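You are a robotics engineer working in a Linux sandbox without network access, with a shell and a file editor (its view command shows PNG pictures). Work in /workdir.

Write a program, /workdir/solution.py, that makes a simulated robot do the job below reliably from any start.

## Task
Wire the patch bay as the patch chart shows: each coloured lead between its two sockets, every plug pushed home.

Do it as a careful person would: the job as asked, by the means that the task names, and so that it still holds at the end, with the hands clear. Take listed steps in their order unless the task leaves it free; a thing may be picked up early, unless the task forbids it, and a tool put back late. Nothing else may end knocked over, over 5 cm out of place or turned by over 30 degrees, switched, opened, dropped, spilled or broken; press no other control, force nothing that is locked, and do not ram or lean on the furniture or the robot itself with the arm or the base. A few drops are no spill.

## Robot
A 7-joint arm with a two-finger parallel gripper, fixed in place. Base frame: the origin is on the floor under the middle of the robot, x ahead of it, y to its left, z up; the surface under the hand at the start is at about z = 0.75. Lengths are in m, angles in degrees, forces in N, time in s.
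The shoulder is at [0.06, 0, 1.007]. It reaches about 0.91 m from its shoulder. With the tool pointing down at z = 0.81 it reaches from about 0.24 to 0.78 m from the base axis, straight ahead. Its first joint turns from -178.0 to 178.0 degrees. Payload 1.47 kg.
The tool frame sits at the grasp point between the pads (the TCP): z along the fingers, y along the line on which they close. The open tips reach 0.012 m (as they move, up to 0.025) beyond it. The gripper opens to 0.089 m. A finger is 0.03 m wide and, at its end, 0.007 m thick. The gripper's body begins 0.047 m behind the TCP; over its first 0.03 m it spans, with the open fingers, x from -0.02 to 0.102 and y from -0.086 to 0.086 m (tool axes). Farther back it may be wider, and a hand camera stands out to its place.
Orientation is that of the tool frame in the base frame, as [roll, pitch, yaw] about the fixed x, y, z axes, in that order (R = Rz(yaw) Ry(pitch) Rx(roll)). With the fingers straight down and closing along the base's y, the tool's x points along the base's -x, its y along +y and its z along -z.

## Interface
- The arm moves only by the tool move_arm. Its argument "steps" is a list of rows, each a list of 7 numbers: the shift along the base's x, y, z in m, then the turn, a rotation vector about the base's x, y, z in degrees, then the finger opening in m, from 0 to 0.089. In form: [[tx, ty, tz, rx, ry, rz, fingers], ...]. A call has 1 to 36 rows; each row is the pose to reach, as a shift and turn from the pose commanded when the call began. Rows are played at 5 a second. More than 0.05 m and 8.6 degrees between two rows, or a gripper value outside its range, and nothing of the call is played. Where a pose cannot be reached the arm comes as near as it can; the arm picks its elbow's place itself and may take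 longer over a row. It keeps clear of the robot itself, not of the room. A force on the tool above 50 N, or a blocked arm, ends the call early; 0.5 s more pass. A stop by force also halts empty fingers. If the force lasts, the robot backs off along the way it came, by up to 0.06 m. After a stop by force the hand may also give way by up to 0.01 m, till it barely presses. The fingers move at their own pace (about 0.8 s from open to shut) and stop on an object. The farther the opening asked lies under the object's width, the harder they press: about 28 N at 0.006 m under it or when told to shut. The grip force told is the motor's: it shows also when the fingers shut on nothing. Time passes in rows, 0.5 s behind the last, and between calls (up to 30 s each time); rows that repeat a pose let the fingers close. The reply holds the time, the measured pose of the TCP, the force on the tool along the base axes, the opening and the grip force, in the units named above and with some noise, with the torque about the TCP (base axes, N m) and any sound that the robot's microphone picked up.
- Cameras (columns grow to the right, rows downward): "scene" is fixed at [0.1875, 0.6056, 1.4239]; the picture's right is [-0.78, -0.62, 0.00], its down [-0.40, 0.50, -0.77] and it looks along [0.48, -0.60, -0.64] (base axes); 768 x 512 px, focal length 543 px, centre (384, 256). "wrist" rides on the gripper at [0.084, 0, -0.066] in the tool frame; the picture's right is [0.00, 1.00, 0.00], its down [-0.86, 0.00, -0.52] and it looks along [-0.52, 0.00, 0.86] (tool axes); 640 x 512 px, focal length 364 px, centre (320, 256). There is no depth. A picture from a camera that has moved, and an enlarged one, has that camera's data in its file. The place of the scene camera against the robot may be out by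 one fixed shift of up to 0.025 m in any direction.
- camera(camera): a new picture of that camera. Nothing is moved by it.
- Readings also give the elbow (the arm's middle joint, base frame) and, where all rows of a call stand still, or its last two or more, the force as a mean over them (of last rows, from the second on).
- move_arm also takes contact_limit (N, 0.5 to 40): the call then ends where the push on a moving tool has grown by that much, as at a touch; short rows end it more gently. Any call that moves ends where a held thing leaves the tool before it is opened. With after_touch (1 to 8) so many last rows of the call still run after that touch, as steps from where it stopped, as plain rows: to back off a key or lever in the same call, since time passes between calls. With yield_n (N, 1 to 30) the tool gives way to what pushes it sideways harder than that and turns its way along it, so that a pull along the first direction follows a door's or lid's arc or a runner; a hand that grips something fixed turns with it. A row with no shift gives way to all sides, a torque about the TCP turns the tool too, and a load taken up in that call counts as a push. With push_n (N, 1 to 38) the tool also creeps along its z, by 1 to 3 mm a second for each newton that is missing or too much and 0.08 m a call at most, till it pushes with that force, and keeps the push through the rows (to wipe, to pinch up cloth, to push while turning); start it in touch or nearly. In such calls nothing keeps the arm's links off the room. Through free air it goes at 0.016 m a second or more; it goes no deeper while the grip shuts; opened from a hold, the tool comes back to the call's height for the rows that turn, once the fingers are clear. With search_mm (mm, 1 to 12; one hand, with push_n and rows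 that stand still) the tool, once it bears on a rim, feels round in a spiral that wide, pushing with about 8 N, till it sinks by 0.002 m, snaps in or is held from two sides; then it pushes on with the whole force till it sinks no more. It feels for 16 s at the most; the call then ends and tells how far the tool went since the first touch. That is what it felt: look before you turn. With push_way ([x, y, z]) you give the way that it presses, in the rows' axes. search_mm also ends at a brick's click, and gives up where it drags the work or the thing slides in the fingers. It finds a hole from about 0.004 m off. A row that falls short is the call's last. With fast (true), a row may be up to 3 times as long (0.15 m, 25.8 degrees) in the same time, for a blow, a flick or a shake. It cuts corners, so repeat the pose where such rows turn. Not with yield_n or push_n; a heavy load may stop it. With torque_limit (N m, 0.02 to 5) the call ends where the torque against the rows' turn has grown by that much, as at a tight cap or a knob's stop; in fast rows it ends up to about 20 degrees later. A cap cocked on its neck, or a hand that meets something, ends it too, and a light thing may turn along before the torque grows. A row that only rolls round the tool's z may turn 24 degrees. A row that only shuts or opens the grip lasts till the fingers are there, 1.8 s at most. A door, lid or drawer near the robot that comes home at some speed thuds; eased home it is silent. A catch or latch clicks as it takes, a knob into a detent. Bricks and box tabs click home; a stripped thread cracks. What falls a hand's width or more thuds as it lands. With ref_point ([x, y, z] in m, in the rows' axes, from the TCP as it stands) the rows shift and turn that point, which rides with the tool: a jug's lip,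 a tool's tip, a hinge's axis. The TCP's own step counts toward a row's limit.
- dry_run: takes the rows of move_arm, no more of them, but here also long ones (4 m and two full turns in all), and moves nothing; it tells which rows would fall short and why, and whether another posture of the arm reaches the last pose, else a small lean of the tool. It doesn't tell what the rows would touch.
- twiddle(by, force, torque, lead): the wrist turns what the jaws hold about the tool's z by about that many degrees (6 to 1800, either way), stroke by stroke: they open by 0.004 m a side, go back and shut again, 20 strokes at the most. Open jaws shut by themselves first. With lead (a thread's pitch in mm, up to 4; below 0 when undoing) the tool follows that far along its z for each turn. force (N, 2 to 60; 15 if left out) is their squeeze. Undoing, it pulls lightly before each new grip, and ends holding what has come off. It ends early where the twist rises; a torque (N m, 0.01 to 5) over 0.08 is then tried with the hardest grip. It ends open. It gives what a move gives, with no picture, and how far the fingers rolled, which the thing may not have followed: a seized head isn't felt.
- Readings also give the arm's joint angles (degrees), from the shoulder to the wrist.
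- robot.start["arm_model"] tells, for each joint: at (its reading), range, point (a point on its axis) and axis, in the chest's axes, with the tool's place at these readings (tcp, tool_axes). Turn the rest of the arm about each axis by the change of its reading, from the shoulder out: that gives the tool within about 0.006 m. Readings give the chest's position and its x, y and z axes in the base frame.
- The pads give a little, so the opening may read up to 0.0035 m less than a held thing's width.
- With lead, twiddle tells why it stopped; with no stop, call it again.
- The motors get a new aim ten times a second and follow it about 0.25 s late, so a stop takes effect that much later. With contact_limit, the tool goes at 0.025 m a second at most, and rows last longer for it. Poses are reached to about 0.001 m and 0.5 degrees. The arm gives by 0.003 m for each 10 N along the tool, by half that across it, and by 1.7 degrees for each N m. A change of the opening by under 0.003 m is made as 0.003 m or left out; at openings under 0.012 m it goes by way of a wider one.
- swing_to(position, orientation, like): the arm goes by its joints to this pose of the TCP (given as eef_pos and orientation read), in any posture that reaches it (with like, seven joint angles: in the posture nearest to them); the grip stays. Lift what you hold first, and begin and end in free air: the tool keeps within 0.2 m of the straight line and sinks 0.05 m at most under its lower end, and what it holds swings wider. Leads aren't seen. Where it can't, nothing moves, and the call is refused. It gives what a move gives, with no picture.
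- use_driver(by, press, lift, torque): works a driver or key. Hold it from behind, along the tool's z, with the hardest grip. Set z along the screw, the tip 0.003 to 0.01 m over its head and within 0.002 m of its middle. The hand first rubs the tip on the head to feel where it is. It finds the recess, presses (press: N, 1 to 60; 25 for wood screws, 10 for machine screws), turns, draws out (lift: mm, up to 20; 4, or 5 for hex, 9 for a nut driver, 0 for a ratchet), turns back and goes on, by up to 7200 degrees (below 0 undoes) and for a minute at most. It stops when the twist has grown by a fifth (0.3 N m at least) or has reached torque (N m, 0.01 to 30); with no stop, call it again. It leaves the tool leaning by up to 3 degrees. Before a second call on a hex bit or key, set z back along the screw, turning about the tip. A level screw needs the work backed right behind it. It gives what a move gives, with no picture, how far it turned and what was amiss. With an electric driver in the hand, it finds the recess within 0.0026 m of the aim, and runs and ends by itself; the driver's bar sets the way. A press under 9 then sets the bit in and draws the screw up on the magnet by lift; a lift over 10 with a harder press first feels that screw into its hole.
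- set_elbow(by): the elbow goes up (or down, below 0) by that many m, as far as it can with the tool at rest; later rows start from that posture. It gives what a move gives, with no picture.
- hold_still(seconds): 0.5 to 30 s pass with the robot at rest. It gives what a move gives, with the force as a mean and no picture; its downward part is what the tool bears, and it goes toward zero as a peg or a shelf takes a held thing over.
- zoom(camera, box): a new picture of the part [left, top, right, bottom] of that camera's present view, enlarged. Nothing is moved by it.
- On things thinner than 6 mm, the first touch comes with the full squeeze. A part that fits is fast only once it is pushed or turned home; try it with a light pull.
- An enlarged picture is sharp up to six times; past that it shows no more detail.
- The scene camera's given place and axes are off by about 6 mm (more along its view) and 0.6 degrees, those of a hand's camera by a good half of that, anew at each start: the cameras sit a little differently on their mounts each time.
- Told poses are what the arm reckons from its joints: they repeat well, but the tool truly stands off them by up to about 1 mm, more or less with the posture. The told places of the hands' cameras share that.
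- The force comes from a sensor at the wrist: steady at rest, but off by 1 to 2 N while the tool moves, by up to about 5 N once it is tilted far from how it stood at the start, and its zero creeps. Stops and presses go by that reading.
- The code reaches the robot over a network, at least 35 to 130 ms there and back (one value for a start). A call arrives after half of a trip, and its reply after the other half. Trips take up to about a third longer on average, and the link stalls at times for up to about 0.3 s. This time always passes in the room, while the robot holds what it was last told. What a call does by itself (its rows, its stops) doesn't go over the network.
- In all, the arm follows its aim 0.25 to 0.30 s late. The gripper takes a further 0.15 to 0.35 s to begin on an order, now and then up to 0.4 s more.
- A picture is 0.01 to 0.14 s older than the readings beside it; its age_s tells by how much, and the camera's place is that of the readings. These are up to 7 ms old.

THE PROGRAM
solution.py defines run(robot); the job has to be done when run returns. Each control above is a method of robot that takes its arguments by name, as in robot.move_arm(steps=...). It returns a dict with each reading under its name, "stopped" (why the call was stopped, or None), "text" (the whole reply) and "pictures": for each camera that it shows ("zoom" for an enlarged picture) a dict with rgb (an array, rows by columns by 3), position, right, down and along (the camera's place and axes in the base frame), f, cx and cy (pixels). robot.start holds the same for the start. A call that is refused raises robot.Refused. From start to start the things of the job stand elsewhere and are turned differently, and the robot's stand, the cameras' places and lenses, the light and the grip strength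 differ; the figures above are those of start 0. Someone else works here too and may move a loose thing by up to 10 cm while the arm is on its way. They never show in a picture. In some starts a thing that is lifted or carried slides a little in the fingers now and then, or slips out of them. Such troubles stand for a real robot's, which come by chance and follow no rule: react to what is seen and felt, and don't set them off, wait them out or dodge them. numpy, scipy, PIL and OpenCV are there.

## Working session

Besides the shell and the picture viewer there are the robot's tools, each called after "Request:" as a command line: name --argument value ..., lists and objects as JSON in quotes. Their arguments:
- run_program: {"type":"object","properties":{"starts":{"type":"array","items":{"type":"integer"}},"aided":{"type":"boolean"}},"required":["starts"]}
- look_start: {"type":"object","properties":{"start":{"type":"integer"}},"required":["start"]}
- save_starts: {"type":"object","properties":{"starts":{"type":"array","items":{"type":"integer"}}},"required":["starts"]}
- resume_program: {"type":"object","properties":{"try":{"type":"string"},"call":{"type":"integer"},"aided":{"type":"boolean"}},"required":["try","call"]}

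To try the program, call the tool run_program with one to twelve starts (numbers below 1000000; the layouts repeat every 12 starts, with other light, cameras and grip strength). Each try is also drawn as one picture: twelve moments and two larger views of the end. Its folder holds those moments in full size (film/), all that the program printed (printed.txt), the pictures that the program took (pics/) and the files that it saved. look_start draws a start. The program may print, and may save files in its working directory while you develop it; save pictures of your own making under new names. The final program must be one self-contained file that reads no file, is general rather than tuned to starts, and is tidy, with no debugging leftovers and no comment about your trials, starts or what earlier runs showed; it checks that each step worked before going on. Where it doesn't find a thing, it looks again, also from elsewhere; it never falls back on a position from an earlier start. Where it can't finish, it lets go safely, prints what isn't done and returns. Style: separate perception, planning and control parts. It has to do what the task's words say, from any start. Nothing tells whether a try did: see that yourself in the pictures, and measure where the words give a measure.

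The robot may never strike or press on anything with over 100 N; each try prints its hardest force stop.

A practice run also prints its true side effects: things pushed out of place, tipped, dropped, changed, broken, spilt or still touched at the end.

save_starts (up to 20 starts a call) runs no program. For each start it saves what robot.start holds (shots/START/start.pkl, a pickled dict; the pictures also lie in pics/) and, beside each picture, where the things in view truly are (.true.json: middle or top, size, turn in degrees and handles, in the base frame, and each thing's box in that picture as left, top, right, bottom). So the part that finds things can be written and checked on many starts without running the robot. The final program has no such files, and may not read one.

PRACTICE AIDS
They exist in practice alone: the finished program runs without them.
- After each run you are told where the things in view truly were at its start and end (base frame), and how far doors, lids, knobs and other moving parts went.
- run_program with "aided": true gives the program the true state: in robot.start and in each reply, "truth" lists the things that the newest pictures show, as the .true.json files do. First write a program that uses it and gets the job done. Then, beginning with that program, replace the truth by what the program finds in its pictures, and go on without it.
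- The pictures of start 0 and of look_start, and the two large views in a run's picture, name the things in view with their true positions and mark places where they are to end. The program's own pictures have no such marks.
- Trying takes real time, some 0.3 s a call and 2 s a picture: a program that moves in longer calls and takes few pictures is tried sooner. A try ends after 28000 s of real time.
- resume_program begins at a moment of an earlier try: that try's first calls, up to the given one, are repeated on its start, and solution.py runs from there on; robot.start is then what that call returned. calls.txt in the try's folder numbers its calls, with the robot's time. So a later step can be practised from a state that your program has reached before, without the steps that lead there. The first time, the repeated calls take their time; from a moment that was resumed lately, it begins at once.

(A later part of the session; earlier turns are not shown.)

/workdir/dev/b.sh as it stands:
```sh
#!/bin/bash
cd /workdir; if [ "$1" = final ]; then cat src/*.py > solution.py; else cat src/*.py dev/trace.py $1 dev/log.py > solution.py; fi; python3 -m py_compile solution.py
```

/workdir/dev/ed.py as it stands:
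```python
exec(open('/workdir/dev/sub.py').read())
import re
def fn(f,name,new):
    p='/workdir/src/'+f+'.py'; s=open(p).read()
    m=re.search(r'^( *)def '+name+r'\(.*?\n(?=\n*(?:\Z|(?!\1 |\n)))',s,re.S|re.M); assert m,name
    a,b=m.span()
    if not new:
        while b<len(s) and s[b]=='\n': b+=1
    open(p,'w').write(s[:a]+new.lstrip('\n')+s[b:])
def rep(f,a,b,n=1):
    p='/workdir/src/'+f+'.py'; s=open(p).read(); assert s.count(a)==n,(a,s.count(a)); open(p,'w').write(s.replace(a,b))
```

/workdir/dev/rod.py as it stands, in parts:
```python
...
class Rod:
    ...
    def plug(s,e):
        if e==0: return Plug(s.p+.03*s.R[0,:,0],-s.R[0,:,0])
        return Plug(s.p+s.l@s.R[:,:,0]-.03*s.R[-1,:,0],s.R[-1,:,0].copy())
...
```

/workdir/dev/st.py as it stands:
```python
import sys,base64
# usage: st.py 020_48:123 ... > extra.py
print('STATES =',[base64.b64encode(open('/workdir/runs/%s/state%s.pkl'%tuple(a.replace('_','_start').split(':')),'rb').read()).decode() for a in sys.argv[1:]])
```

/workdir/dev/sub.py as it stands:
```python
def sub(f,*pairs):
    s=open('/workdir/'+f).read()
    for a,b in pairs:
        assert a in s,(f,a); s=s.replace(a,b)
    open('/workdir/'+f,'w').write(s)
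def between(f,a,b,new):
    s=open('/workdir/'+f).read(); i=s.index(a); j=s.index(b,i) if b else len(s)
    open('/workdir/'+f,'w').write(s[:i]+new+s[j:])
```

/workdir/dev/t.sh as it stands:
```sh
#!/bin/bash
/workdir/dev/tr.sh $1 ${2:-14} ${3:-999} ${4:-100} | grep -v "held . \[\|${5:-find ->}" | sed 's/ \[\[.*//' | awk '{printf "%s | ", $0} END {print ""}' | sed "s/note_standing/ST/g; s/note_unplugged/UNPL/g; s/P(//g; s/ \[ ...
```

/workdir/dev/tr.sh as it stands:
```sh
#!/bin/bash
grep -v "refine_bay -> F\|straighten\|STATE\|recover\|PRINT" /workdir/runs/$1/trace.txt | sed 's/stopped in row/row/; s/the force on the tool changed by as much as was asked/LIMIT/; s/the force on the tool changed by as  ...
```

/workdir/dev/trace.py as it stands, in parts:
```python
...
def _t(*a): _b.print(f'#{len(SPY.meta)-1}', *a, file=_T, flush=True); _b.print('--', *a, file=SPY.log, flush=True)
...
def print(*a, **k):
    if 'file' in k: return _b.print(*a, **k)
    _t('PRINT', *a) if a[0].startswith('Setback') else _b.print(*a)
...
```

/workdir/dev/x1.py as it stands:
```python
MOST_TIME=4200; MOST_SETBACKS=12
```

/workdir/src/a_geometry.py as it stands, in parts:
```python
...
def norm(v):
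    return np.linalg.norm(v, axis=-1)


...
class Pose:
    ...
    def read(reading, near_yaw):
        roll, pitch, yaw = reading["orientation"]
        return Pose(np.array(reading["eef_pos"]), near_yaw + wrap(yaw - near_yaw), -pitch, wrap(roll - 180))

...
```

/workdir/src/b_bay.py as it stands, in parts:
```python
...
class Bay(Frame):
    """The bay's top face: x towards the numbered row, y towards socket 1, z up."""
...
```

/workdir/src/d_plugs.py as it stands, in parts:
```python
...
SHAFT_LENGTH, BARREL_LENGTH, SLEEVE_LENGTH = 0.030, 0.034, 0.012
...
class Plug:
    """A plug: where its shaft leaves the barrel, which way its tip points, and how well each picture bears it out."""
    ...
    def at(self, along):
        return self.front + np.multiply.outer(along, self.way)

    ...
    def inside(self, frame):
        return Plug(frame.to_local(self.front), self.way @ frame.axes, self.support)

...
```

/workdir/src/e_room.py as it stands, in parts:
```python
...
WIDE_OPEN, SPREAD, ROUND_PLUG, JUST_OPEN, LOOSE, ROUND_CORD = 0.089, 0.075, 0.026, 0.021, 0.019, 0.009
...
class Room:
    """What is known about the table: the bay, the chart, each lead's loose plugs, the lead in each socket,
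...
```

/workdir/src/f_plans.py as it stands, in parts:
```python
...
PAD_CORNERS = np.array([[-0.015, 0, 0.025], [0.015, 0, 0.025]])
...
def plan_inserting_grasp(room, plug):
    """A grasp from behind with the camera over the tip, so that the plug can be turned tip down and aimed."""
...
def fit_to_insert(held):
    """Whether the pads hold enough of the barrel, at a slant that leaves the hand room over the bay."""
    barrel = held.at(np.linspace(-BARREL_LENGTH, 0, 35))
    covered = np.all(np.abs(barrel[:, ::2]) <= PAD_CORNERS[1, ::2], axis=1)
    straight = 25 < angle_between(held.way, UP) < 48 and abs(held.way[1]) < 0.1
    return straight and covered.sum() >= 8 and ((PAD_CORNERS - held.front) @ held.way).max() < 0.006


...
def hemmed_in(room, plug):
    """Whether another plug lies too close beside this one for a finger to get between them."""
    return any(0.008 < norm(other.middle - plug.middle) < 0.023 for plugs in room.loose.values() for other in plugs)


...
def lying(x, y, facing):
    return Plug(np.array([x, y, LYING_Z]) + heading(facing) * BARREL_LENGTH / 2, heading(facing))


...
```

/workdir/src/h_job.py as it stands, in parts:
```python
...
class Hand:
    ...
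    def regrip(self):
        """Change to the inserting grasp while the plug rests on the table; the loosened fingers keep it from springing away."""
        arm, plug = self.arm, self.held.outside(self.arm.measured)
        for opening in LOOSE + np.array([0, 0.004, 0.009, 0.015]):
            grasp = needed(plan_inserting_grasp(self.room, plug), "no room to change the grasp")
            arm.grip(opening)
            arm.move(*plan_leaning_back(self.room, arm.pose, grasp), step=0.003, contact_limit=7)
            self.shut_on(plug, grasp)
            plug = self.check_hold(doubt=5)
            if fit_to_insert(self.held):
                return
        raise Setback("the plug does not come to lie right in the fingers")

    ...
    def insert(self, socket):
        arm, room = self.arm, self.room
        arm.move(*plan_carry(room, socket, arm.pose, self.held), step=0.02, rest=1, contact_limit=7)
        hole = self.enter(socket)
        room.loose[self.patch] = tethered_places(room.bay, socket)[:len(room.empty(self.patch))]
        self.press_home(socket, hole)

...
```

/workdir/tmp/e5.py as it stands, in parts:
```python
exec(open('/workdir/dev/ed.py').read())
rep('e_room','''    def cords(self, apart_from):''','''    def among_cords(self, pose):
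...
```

```bash
cd /workdir && cat > tmp/p.py <<'EOF'
exec(open('dev/ed.py').read())
rep('h_job', "for opening in LOOSE + np.array([0, 0.004, 0.009, 0.015]):", "for opening in LOOSE, LOOSE, ROUND_PLUG, ROUND_PLUG + 0.008:")
rep('f_plans', "@ held.way).max() < 0.006", "@ held.way).max() < 0.01")
EOF
python3 tmp/p.py; cat src/*.py > tmp/sol.py; cat > tmp/q.py <<'EOF'
import sys; sys.path.insert(0,'tmp')
from sol import *
room=Room(bay=Bay(np.array([0.7,0,0.805]),np.eye(3)))
p=lying(0.42,0,100)
g=plan_inserting_grasp(room,p); h=p.inside(g)
for s in (0,0.005,0.010,0.012,0.014,0.016,0.02,0.023):
    q=Plug(h.at(-s),h.way); b=q.at(np.linspace(-BARREL_LENGTH,0,35))
    print(s,((PAD_CORNERS-q.front)@q.way).max().round(4), np.all(np.abs(b[:, ::2]) <= PAD_CORNERS[1, ::2], axis=1).sum(), fit_to_insert(q))
EOF
python3 tmp/q.py
```

```text
0 -0.0024 13 True
0.005 0.0026 13 True
0.01 0.0076 13 True
0.012 0.0096 13 True
0.014 0.0116 13 False
0.016 0.0136 13 False
0.02 0.0176 9 False
0.023 0.0206 6 False
```

```bash
cd /workdir && sed -i 's/@ held.way).max() < 0.01$/@ held.way).max() < 0.0125/' src/f_plans.py && grep -n "0.0125" src/f_plans.py; (python3 dev/st.py 043_115:85; cat <<'EOF'
MOST_TIME=800; MOST_SETBACKS=4
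_gp = grasp_pose
def grasp_pose(room, plug, yaw, pitch, along): return _gp(room, plug, yaw, pitch, -0.0135 if along == -0.022 else along)
_fi = fit_to_insert
def fit_to_insert(held):
    _t('REGRIP overhang', ((PAD_CORNERS - held.front) @ held.way).max().round(4)); return _fi(held)
EOF
) > dev/x2.py; dev/b.sh dev/x2.py
```

```text
73:    return straight and covered.sum() >= 8 and ((PAD_CORNERS - held.front) @ held.way).max() < 0.0125
```

Request:
resume_program --try "043_start115" --call 85

```text
start 115: the program ran to its end; ended at 889 s after 229 calls; force stops 0; side effects: none; picture: runs/045_start115/film.png
truly, at the start (base frame, m): green patch lead middle [0.524, 0.421, 0.753]; green plug middle [0.408, 0.4, 0.757], turned -77.0 degrees; green plug middle [0.418, 0.356, 0.757], turned -77.0 degrees; white patch lead middle [0.69, 0.379, 0.753]; white plug middle [0.57, 0.404, 0.757], turned -91.0 degrees; white plug middle [0.569, 0.358, 0.757], turned -91.0 degrees; red patch lead middle [0.592, 0.278, 0.753]; red plug middle [0.47, 0.29, 0.757], turned -85.0 degrees; red plug middle [0.474, 0.244, 0.757], turned -85.0 degrees; blue patch lead middle [0.749, -0.177, 0.753]; blue plug middle [0.649, -0.155, 0.757], turned -94.0 degrees; blue plug middle [0.646, -0.201, 0.757], turned -94.0 degrees; yellow patch lead middle [0.601, -0.242, 0.753]; yellow plug middle [0.479, -0.242, 0.757], turned -78.0 degrees; yellow plug middle [0.488, -0.287, 0.757], turned -78.0 degrees; purple patch lead middle [0.703, -0.385, 0.753]
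truly, at the end (base frame, m): green patch lead middle [0.524, 0.421, 0.753]; green plug middle [0.408, 0.4, 0.757], turned -77.0 degrees; green plug middle [0.418, 0.356, 0.757], turned -77.0 degrees; white patch lead middle [0.537, -0.03, 0.913]; white plug middle [0.582, -0.007, 0.813], turned -176.0 degrees; white plug middle [0.517, 0.031, 0.813], turned -108.0 degrees; red patch lead middle [0.592, 0.278, 0.753]; red plug middle [0.47, 0.29, 0.757], turned -85.0 degrees; red plug middle [0.474, 0.244, 0.757], turned -85.0 degrees; blue patch lead middle [0.549, -0.077, 0.888]; blue plug middle [0.581, -0.043, 0.813], turned 180.0 degrees; blue plug middle [0.516, -0.005, 0.813], turned -108.0 degrees; yellow patch lead middle [0.472, -0.217, 0.753]; yellow plug middle [0.345, -0.238, 0.757], turned -72.0 degrees; yellow plug middle [0.389, -0.309, 0.757], turned -53.0 degrees; purple patch lead middle [0.39, 0.002, 0.754]
cut short
4 home 1 setbacks
```

```bash
cd /workdir; dev/t.sh 045_start115 0 99 120; (python3 dev/st.py 043_108:102; echo "MOST_TIME=800; MOST_SETBACKS=4") > dev/x2.py; dev/b.sh dev/x2.py
```

```text
#0 insert_second blue [0.445 -0.012 0.768] az134 dr35 | #4 REGRIP 3 [-9.4 -0. -9.] 4.9 s32 | #4 REGRIP overhang 0.018 | #5 REGRIP 3 [-10.8 2.6 -12.2] 9.2 s36 k-9 | #5 REGRIP overhang 0.021 | #6 REGRIP 3 [-10.5 2.6 -12.4] 9.2 s36 k-9 | #6 REGRIP overhang 0.021 | #7 REGRIP 3 [-4.8 -0. -5.1] 0.3 s37 | #7 REGRIP overhang 0.014 | #7 SETBACK the plug does not come to lie right in the fingers [insert_second, regrip] | #9 find_bay | #11 insert_second blue [0.375 -0.003 0.756] az134 dr0 | #15 REGRIP 3 [-2.6 -0. 0.5] 4.8 s32 | #15 REGRIP overhang 0.007 | #18 ST 13 blue 0.012 | #19 HEIGHT 13 0.5 | #21 move_lead white [0.560 0.360 0.767] az179 dr-16 | #26 insert_first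 white [0.403 0.068 0.758] az87 dr-0 | #32 ST 5 white 0.010 | #33 HEIGHT 5 0.3 | #35 insert_second white [0.369 0.063 0.758] az130 dr12 | #39 REGRIP 3 [4.3 0.1 -1.3] 11.3 s26 | #39 REGRIP overhang 0.002 | #42 ST 12 white 0.012 | #43 HEIGHT 12 0.5 | #45 move_lead purple [0.594 -0.312 0.757] az156 dr-0 | #49 END 4 home 1 setbacks 888.5 | 
```

Request:
resume_program --try "043_start108" --call 102

```text
start 108: the program ran to its end; ended at 838 s after 202 calls; force stops 0; side effects: none; picture: runs/046_start108/film.png
truly, at the start (base frame, m): green patch lead middle [0.607, 0.322, 0.753]; green plug middle [0.488, 0.347, 0.757], turned -91.0 degrees; green plug middle [0.487, 0.301, 0.757], turned -91.0 degrees; white patch lead middle [0.589, 0.223, 0.753]; white plug middle [0.468, 0.245, 0.757], turned -89.0 degrees; white plug middle [0.469, 0.199, 0.757], turned -89.0 degrees; red patch lead middle [0.81, 0.153, 0.753]; red plug middle [0.695, 0.193, 0.757], turned -98.0 degrees; red plug middle [0.688, 0.148, 0.757], turned -98.0 degrees; blue patch lead middle [0.669, -0.28, 0.753]; blue plug middle [0.549, -0.256, 0.757], turned -90.0 degrees; blue plug middle [0.549, -0.302, 0.757], turned -90.0 degrees; yellow patch lead middle [0.711, -0.361, 0.754]; yellow plug middle [0.592, -0.334, 0.757], turned -92.0 degrees; yellow plug middle [0.591, -0.38, 0.757], turned -92.0 degrees; purple patch lead middle [0.589, -0.38, 0.753]
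truly, at the end (base frame, m): green patch lead middle [0.607, 0.322, 0.753]; green plug middle [0.488, 0.347, 0.757], turned -91.0 degrees; green plug middle [0.487, 0.301, 0.757], turned -91.0 degrees; white patch lead middle [0.557, -0.141, 0.839]; white plug middle [0.65, -0.112, 0.813], turned 169.0 degrees; white plug middle [0.46, -0.04, 0.758], turned -136.0 degrees; red patch lead middle [0.81, 0.153, 0.753]; red plug middle [0.695, 0.193, 0.757], turned -98.0 degrees; red plug middle [0.688, 0.148, 0.757], turned -98.0 degrees; blue patch lead middle [0.591, -0.178, 0.886]; blue plug middle [0.646, -0.147, 0.813], turned 116.0 degrees; blue plug middle [0.585, -0.104, 0.813], turned -110.0 degrees; yellow patch lead middle [0.711, -0.361, 0.754]; yellow plug middle [0.592, -0.334, 0.757], turned -92.0 degrees; yellow plug middle [0.591, -0.38, 0.757], turned -92.0 degrees; purple patch lead middle [0.589, -0.38, 0.753]
cut short
3 home 0 setbacks
```

```bash
cd /workdir; dev/t.sh 046_start108 0 99 120
```

```text
#0 move_lead blue [0.485 -0.063 0.757] az124 dr0 | #3 make_room [0.485 -0.062 0.757] az124 dr0 [1.12 1.12]) | #7 draw_out [0.538 -0.151 0.757] | #7 pull_up | #9 find_bay | #11 insert_first blue [0.436 -0.064 0.756] az86 dr-0 | #17 ST 6 blue 0.011 | #18 HEIGHT 6 0.1 | #20 insert_second blue [0.432 -0.049 0.756] az106 dr-0 | #24 REGRIP 3 [-2.3 -0. 1.] 1.7 s35 | #27 ST 13 blue 0.011 | #28 HEIGHT 13 0.1 | #30 move_lead white [0.462 0.200 0.764] az-178 dr-12 | #35 insert_first white [0.483 -0.024 0.757] az79 dr7 | #41 ST 5 white 0.011 | #42 HEIGHT 5 0.0 | #43 END 3 home 0 setbacks 838.1 | 
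```

```bash
cd /workdir && (python3 dev/st.py 043_108:102; cat <<'EOF'
MOST_TIME=560; MOST_SETBACKS=2
_gp = grasp_pose
def grasp_pose(room, plug, yaw, pitch, along): return _gp(room, plug, yaw, pitch, -0.0072 if along == -0.022 else along)
_fi = fit_to_insert
def fit_to_insert(held):
    _t('REGRIP overhang', ((PAD_CORNERS - held.front) @ held.way).max().round(4)); return True
EOF
) > dev/x2.py; dev/b.sh dev/x2.py
```

```text
(no output)
```

Request:
resume_program --try "043_start108" --call 102

```text
start 108: the program ran to its end; ended at 577 s after 100 calls; force stops 0; side effects: none; picture: runs/047_start108/film.png
truly, at the start (base frame, m): green patch lead middle [0.607, 0.322, 0.753]; green plug middle [0.488, 0.347, 0.757], turned -91.0 degrees; green plug middle [0.487, 0.301, 0.757], turned -91.0 degrees; white patch lead middle [0.589, 0.223, 0.753]; white plug middle [0.468, 0.245, 0.757], turned -89.0 degrees; white plug middle [0.469, 0.199, 0.757], turned -89.0 degrees; red patch lead middle [0.81, 0.153, 0.753]; red plug middle [0.695, 0.193, 0.757], turned -98.0 degrees; red plug middle [0.688, 0.148, 0.757], turned -98.0 degrees; blue patch lead middle [0.669, -0.28, 0.753]; blue plug middle [0.549, -0.256, 0.757], turned -90.0 degrees; blue plug middle [0.549, -0.302, 0.757], turned -90.0 degrees; yellow patch lead middle [0.711, -0.361, 0.754]; yellow plug middle [0.592, -0.334, 0.757], turned -92.0 degrees; yellow plug middle [0.591, -0.38, 0.757], turned -92.0 degrees; purple patch lead middle [0.589, -0.38, 0.753]
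truly, at the end (base frame, m): green patch lead middle [0.607, 0.322, 0.753]; green plug middle [0.488, 0.347, 0.757], turned -91.0 degrees; green plug middle [0.487, 0.301, 0.757], turned -91.0 degrees; white patch lead middle [0.589, 0.223, 0.753]; white plug middle [0.468, 0.245, 0.757], turned -89.0 degrees; white plug middle [0.469, 0.199, 0.757], turned -89.0 degrees; red patch lead middle [0.81, 0.153, 0.753]; red plug middle [0.695, 0.193, 0.757], turned -98.0 degrees; red plug middle [0.688, 0.148, 0.757], turned -98.0 degrees; blue patch lead middle [0.544, -0.168, 0.814]; blue plug middle [0.646, -0.147, 0.813], turned 118.0 degrees; blue plug middle [0.435, -0.059, 0.757], turned -163.0 degrees; yellow patch lead middle [0.711, -0.361, 0.754]; yellow plug middle [0.592, -0.334, 0.757], turned -92.0 degrees; yellow plug middle [0.591, -0.38, 0.757], turned -92.0 degrees; purple patch lead middle [0.589, -0.38, 0.753]
cut short
1 home 1 setbacks
```

```bash
cd /workdir; dev/t.sh 047_start108 0 99 120; cat src/b_bay.py src/c_chart.py
```

```text
#0 move_lead blue [0.485 -0.063 0.756] az124 dr1 | #3 SETBACK row 14: LIMIT [move_lead, move_lead, pick_up, shut_on, move_until_touch, move] | #5 find_bay | #7 move_lead blue [0.485 -0.063 0.756] az124 dr0 | #10 draw_out [0.539 -0.144 0.757] | #10 pull_up | #11 find_bay | #13 insert_first blue [0.437 -0.060 0.756] az86 dr0 | #19 ST 6 blue 0.013 | #20 HEIGHT 6 0.0 | #21 END 1 home 1 setbacks 576.8 | 
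# ---------------------------------------------------------------------------
# Perception: the bay
# ---------------------------------------------------------------------------

SOCKET_NAMES = "12345678ABCDEFGH"
SOCKETS = np.array([[0.066 * (0.5 - row), 0.036 * (3.5 - column), 0.0] for row in (0, 1) for column in range(8)])
HOLE_RADIUS, RING_RADIUS = 0.0036, 0.0098
BAY_HEIGHT = 0.055


class Bay(Frame):
    """The bay's top face: x towards the numbered row, y towards socket 1, z up."""

    @property
    def sockets(self):
        return self.to_base(SOCKETS)

    def moved(self, change):
        return Bay(self.origin + change[:3], Rotation.from_rotvec(change[3:]).as_matrix() @ self.axes)


def ring_likeness(grey, step):
    """How much each place of a plan view, `step` metres to the pixel, looks like a socket."""
    half = int(round((RING_RADIUS + 0.002) / step))
    radius = np.hypot(*np.mgrid[-half:half + 1, -half:half + 1]) * step
    inside = lambda edge: np.clip((edge - radius) / max(step, 0.0008) + 0.5, 0, 1)
    window = inside(RING_RADIUS + 0.0018)
    window /= window.sum()
    template = inside(RING_RADIUS) - 1.2 * inside(HOLE_RADIUS)
    template -= (template * window).sum()
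    template /= np.sqrt((template ** 2 * window).sum())
    spread = cv2.filter2D(grey ** 2, -1, window) - cv2.filter2D(grey, -1, window) ** 2
    return cv2.filter2D(grey, -1, template * window) / np.sqrt(np.maximum(spread, 0) + 9.0)


def locate_bay(picture, free):
    """Search a whole picture for the pattern of the free sockets; None if they are not in it."""
    step = 0.0015
    x, y = np.meshgrid(np.arange(0.25, 0.95, step), np.arange(-0.55, 0.55, step), indexing="ij")
    plane = np.stack([x, y, np.full_like(x, TABLE_Z + BAY_HEIGHT)], -1)
    score = ring_likeness(picture.sample(plane).mean(2, dtype=np.float32), step)
    score *= picture.contains(picture.project(plane), 4)
    score = cv2.GaussianBlur(ndimage.maximum_filter(np.maximum(score - 0.35, 0), 3), (0, 0), 0.8)
    peaks = np.argwhere((score == ndimage.maximum_filter(score, 9)) & (score > 0.15))
    peaks = peaks[np.argsort(-score[tuple(peaks.T)])[:12]]
    best, best_score = None, 0.6 + 0.1 * len(free)
    for yaw in np.arange(-60, 60, 0.75) if len(peaks) else []:
        axes = turn(UP, yaw)
        offsets = (SOCKETS[free] @ axes.T)[:, :2] / step
        centres = (peaks[:, None] - offsets).reshape(-1, 2)
        totals = sample(score, (centres[:, None] + offsets)[..., ::-1]).sum(1)
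        if totals.max() > best_score:
            best_score = totals.max()
            best = Bay(plane[0, 0] + np.append(centres[totals.argmax()] * step, 0), axes)
    return best


def sight_sockets(picture, bay, reach):
    """The sockets that show within `reach` of where they are expected: (indices, pixels)."""
    step = 0.0004
    inner = int(reach / step) + 1
    half = inner + int((RING_RADIUS + 0.002) / step)
    patch = np.dstack([*np.mgrid[-half:half + 1, -half:half + 1] * step, np.zeros((2 * half + 1,) * 2)])
    grey = picture.rgb.mean(2, dtype=np.float32)
    indices, pixels = [], []
    for index, socket in enumerate(SOCKETS):
        centre = bay.to_base(socket)
        if not picture.contains(picture.project(centre), abs(picture.f * RING_RADIUS / picture.depth(centre))):
            continue
        score = ring_likeness(picture.sample(bay.to_base(socket + patch), grey), step)
        score = score[half - inner:half + inner + 1, half - inner:half + inner + 1]
        i, j = np.unravel_index(score.argmax(), score.shape)
        if score[i, j] < 0.75 or min(i, j) == 0 or max(i, j) == 2 * inner:
            continue
        found = np.array([i + peak_offset(*score[i - 1:i + 2, j]), j + peak_offset(*score[i, j - 1:j + 2]), inner])
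        indices.append(index)
        pixels.append(picture.project(bay.to_base(socket + (found - inner) * step)))
    return np.array(indices, int), np.array(pixels).reshape(-1, 2)


def peak_offset(before, at, after):
    return 0.5 * (before - after) / np.minimum(before - 2 * at + after, -1e-9)


def calibrate(pictures, bay):
    """Fit the hand camera's mount and the bay's pose together to the sockets in several pictures.

    Each picture may be off by the arm's own small error. Gives (mount, bay), or None if they don't agree."""
    spread = np.r_[[0.012] * 3, [0.015] * 3, 1, 1, 0.003, 0.02, 0.02, 1, [0.0006] * 3 * len(pictures)]
    guess = np.zeros(len(spread))
    for reach in (0.014, 0.003):
        sightings = [sight_sockets(picture, bay.moved(guess[6:12]), reach) for picture in pictures]

        def misfit(x):
            sockets, errors = bay.moved(x[6:12]).sockets, [x / spread]
            for picture, (indices, pixels), slack in zip(pictures, sightings, x[12:].reshape(-1, 3)):
                picture.remount(x[:6])
                errors.append((picture.project(sockets[indices] + slack) - pixels).ravel() / 0.2)
            return np.concatenate(errors)

        guess = least_squares(misfit, guess, loss="soft_l1", f_scale=2, x_scale=0.003, max_nfev=60).x
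        errors = np.abs(misfit(guess))
    if min(len(indices) for indices, _ in sightings) < 5 or np.percentile(errors, 90) > 2.5:
        return None
    return guess[:6], bay.moved(guess[6:12])


def refine_bay(picture, bay, reach=0.006):
    """The bay's pose from the sockets that show near their expected places; None if too few do."""
    indices, pixels = sight_sockets(picture, bay, reach)
    if len(indices) == 0:
        return None
    spread = np.array([0.004, 0.004, 0.001, 0.004, 0.004, 0.02])

    def misfit(change):
        return np.r_[change / spread, (picture.project(bay.moved(change).sockets[indices]) - pixels).ravel() / 0.2]

    fit = least_squares(misfit, np.zeros(6), loss="soft_l1", x_scale=0.003)
    return bay.moved(fit.x) if np.median(np.abs(fit.fun[6:])) < 2 else None


def follow_bay(picture, bay, free):
    """The bay's pose: as it was, unless the picture shows its free sockets better elsewhere. None if they don't show."""
    options = [(-len(sight_sockets(picture, pose, 0.006)[0]) - credit, pose)
               for pose, credit in [(bay, 0.5), (locate_bay(picture, free), 0)] if pose]
    best = cheapest(options, -2.5)
    return best and refine_bay(picture, best)


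# ---------------------------------------------------------------------------
# Perception: the chart
# ---------------------------------------------------------------------------

CHART_LEAN = 30.0
PANEL_CORNERS = np.array([[0, 0.198, 0.261], [0, -0.198, 0.261], [0, -0.198, 0.075], [0, 0.198, 0.075]])
PANEL_DISCS = np.array([[0, 0.0447 * (3.5 - column), height] for height in (0.209, 0.127) for column in range(8)])


@dataclass(eq=False)
class Patch:
    """One line of the chart: a lead's colour as the hand camera sees it, and its two sockets."""
    rgb: np.ndarray
    sockets: tuple

    @property
    def name(self):
        return " to ".join(SOCKET_NAMES[socket] for socket in self.sockets)


def dark_panels(picture):
    """The corners of dark quadrangles inside a bright frame, clockwise from the top left."""
    grey = cv2.GaussianBlur(picture.rgb.min(2), (0, 0), 0.7)
    for level in np.percentile(grey, 98) * np.array([0.6, 0.7, 0.5, 0.8, 0.4]):
        outlines, family = cv2.findContours(np.uint8(grey > level), cv2.RETR_CCOMP, cv2.CHAIN_APPROX_NONE)
        for outline, (_, _, _, parent) in zip(outlines, family[0]):
            if parent < 0 or cv2.contourArea(outline) < 5000:
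                continue
            hull = cv2.convexHull(outline)
            corners = cv2.approxPolyDP(hull, 0.03 * cv2.arcLength(hull, True), True)[:, 0]
            if len(corners) == 4:
                across, down = (corners - corners.mean(0)).T
                yield corners[np.argsort(np.arctan2(down, across))]


def locate_chart(picture):
    """The chart's face (origin at the middle of its foot, y to its left, z up its slope), or None."""
    def face(x):
        return Frame(np.array([x[0], x[1], TABLE_Z]), turn(UP, x[2]) @ turn([0, 1, 0], CHART_LEAN))

    for corners in dark_panels(picture):
        guess = np.r_[picture.on_level(corners[2:].mean(0), TABLE_Z + 0.07)[:2], azimuth(picture.axes[:, 2])]
        fit = least_squares(lambda x: (picture.project(face(x).to_base(PANEL_CORNERS)) - corners).ravel(), guess,
                            loss="soft_l1", x_scale=[0.01, 0.01, 3])
        if np.median(np.abs(fit.fun)) < 2 and np.abs(fit.fun).max() < 12:
            return face(fit.x)
    return None


def read_chart(picture, chart):
    """The patches on the chart and the colour of its paper; None unless the discs pair up clearly by their hue."""
    def colour_at(point, radius):
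        ring = [turn([1, 0, 0], angle) @ [0, 0, radius] for angle in range(0, 360, 15)]
        return np.median(picture.sample(chart.to_base(np.add(point, ring))), 0)

    paper = np.median([colour_at([0, side * 0.206, z], 0.002) for side in (-1, 1) for z in (0.1, 0.17, 0.24)], 0)
    colours = [colour_at(disc, 0.004) for disc in PANEL_DISCS]
    used = [k for k, disc in enumerate(PANEL_DISCS) if colour_at(disc, 0.001).sum() > 0.65 * colour_at(disc, 0.008).sum()]
    patches = []
    for k in used:
        others = sorted((norm(unit(colours[k] / paper) - unit(colours[j] / paper)), j) for j in used if j != k)
        if len(others) == 0 or others[0][0] > 0.15 or (len(others) > 1 and others[1][0] < 1.5 * others[0][0]):
            return None
        if k < others[0][1]:
            patches.append(Patch((colours[k] + colours[others[0][1]]) / 2, (k, others[0][1])))
    if not patches or sorted(socket for patch in patches for socket in patch.sockets) != used:
        return None
    return patches, paper
```

```bash
cd /workdir && cat > tmp/p.py <<'EOF'
exec(open('dev/ed.py').read())
rep('f_plans', "    return any(0.008 < norm(other.middle - plug.middle) < 0.023 for plugs in room.loose.values() for other in plugs)",
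"    barrels = [other.at(np.linspace(-0.029, -0.005, 5)) for plugs in room.loose.values() for other in plugs]\n    return any(0.008 < norm(barrel - plug.middle).min() < 0.023 for barrel in barrels)")
EOF
python3 tmp/p.py; rm -rf old/src9; cp -r src old/src9; echo "MOST_TIME=4500; MOST_SETBACKS=18" > dev/x1.py; dev/b.sh dev/x1.py
```

```text
(no output)
```

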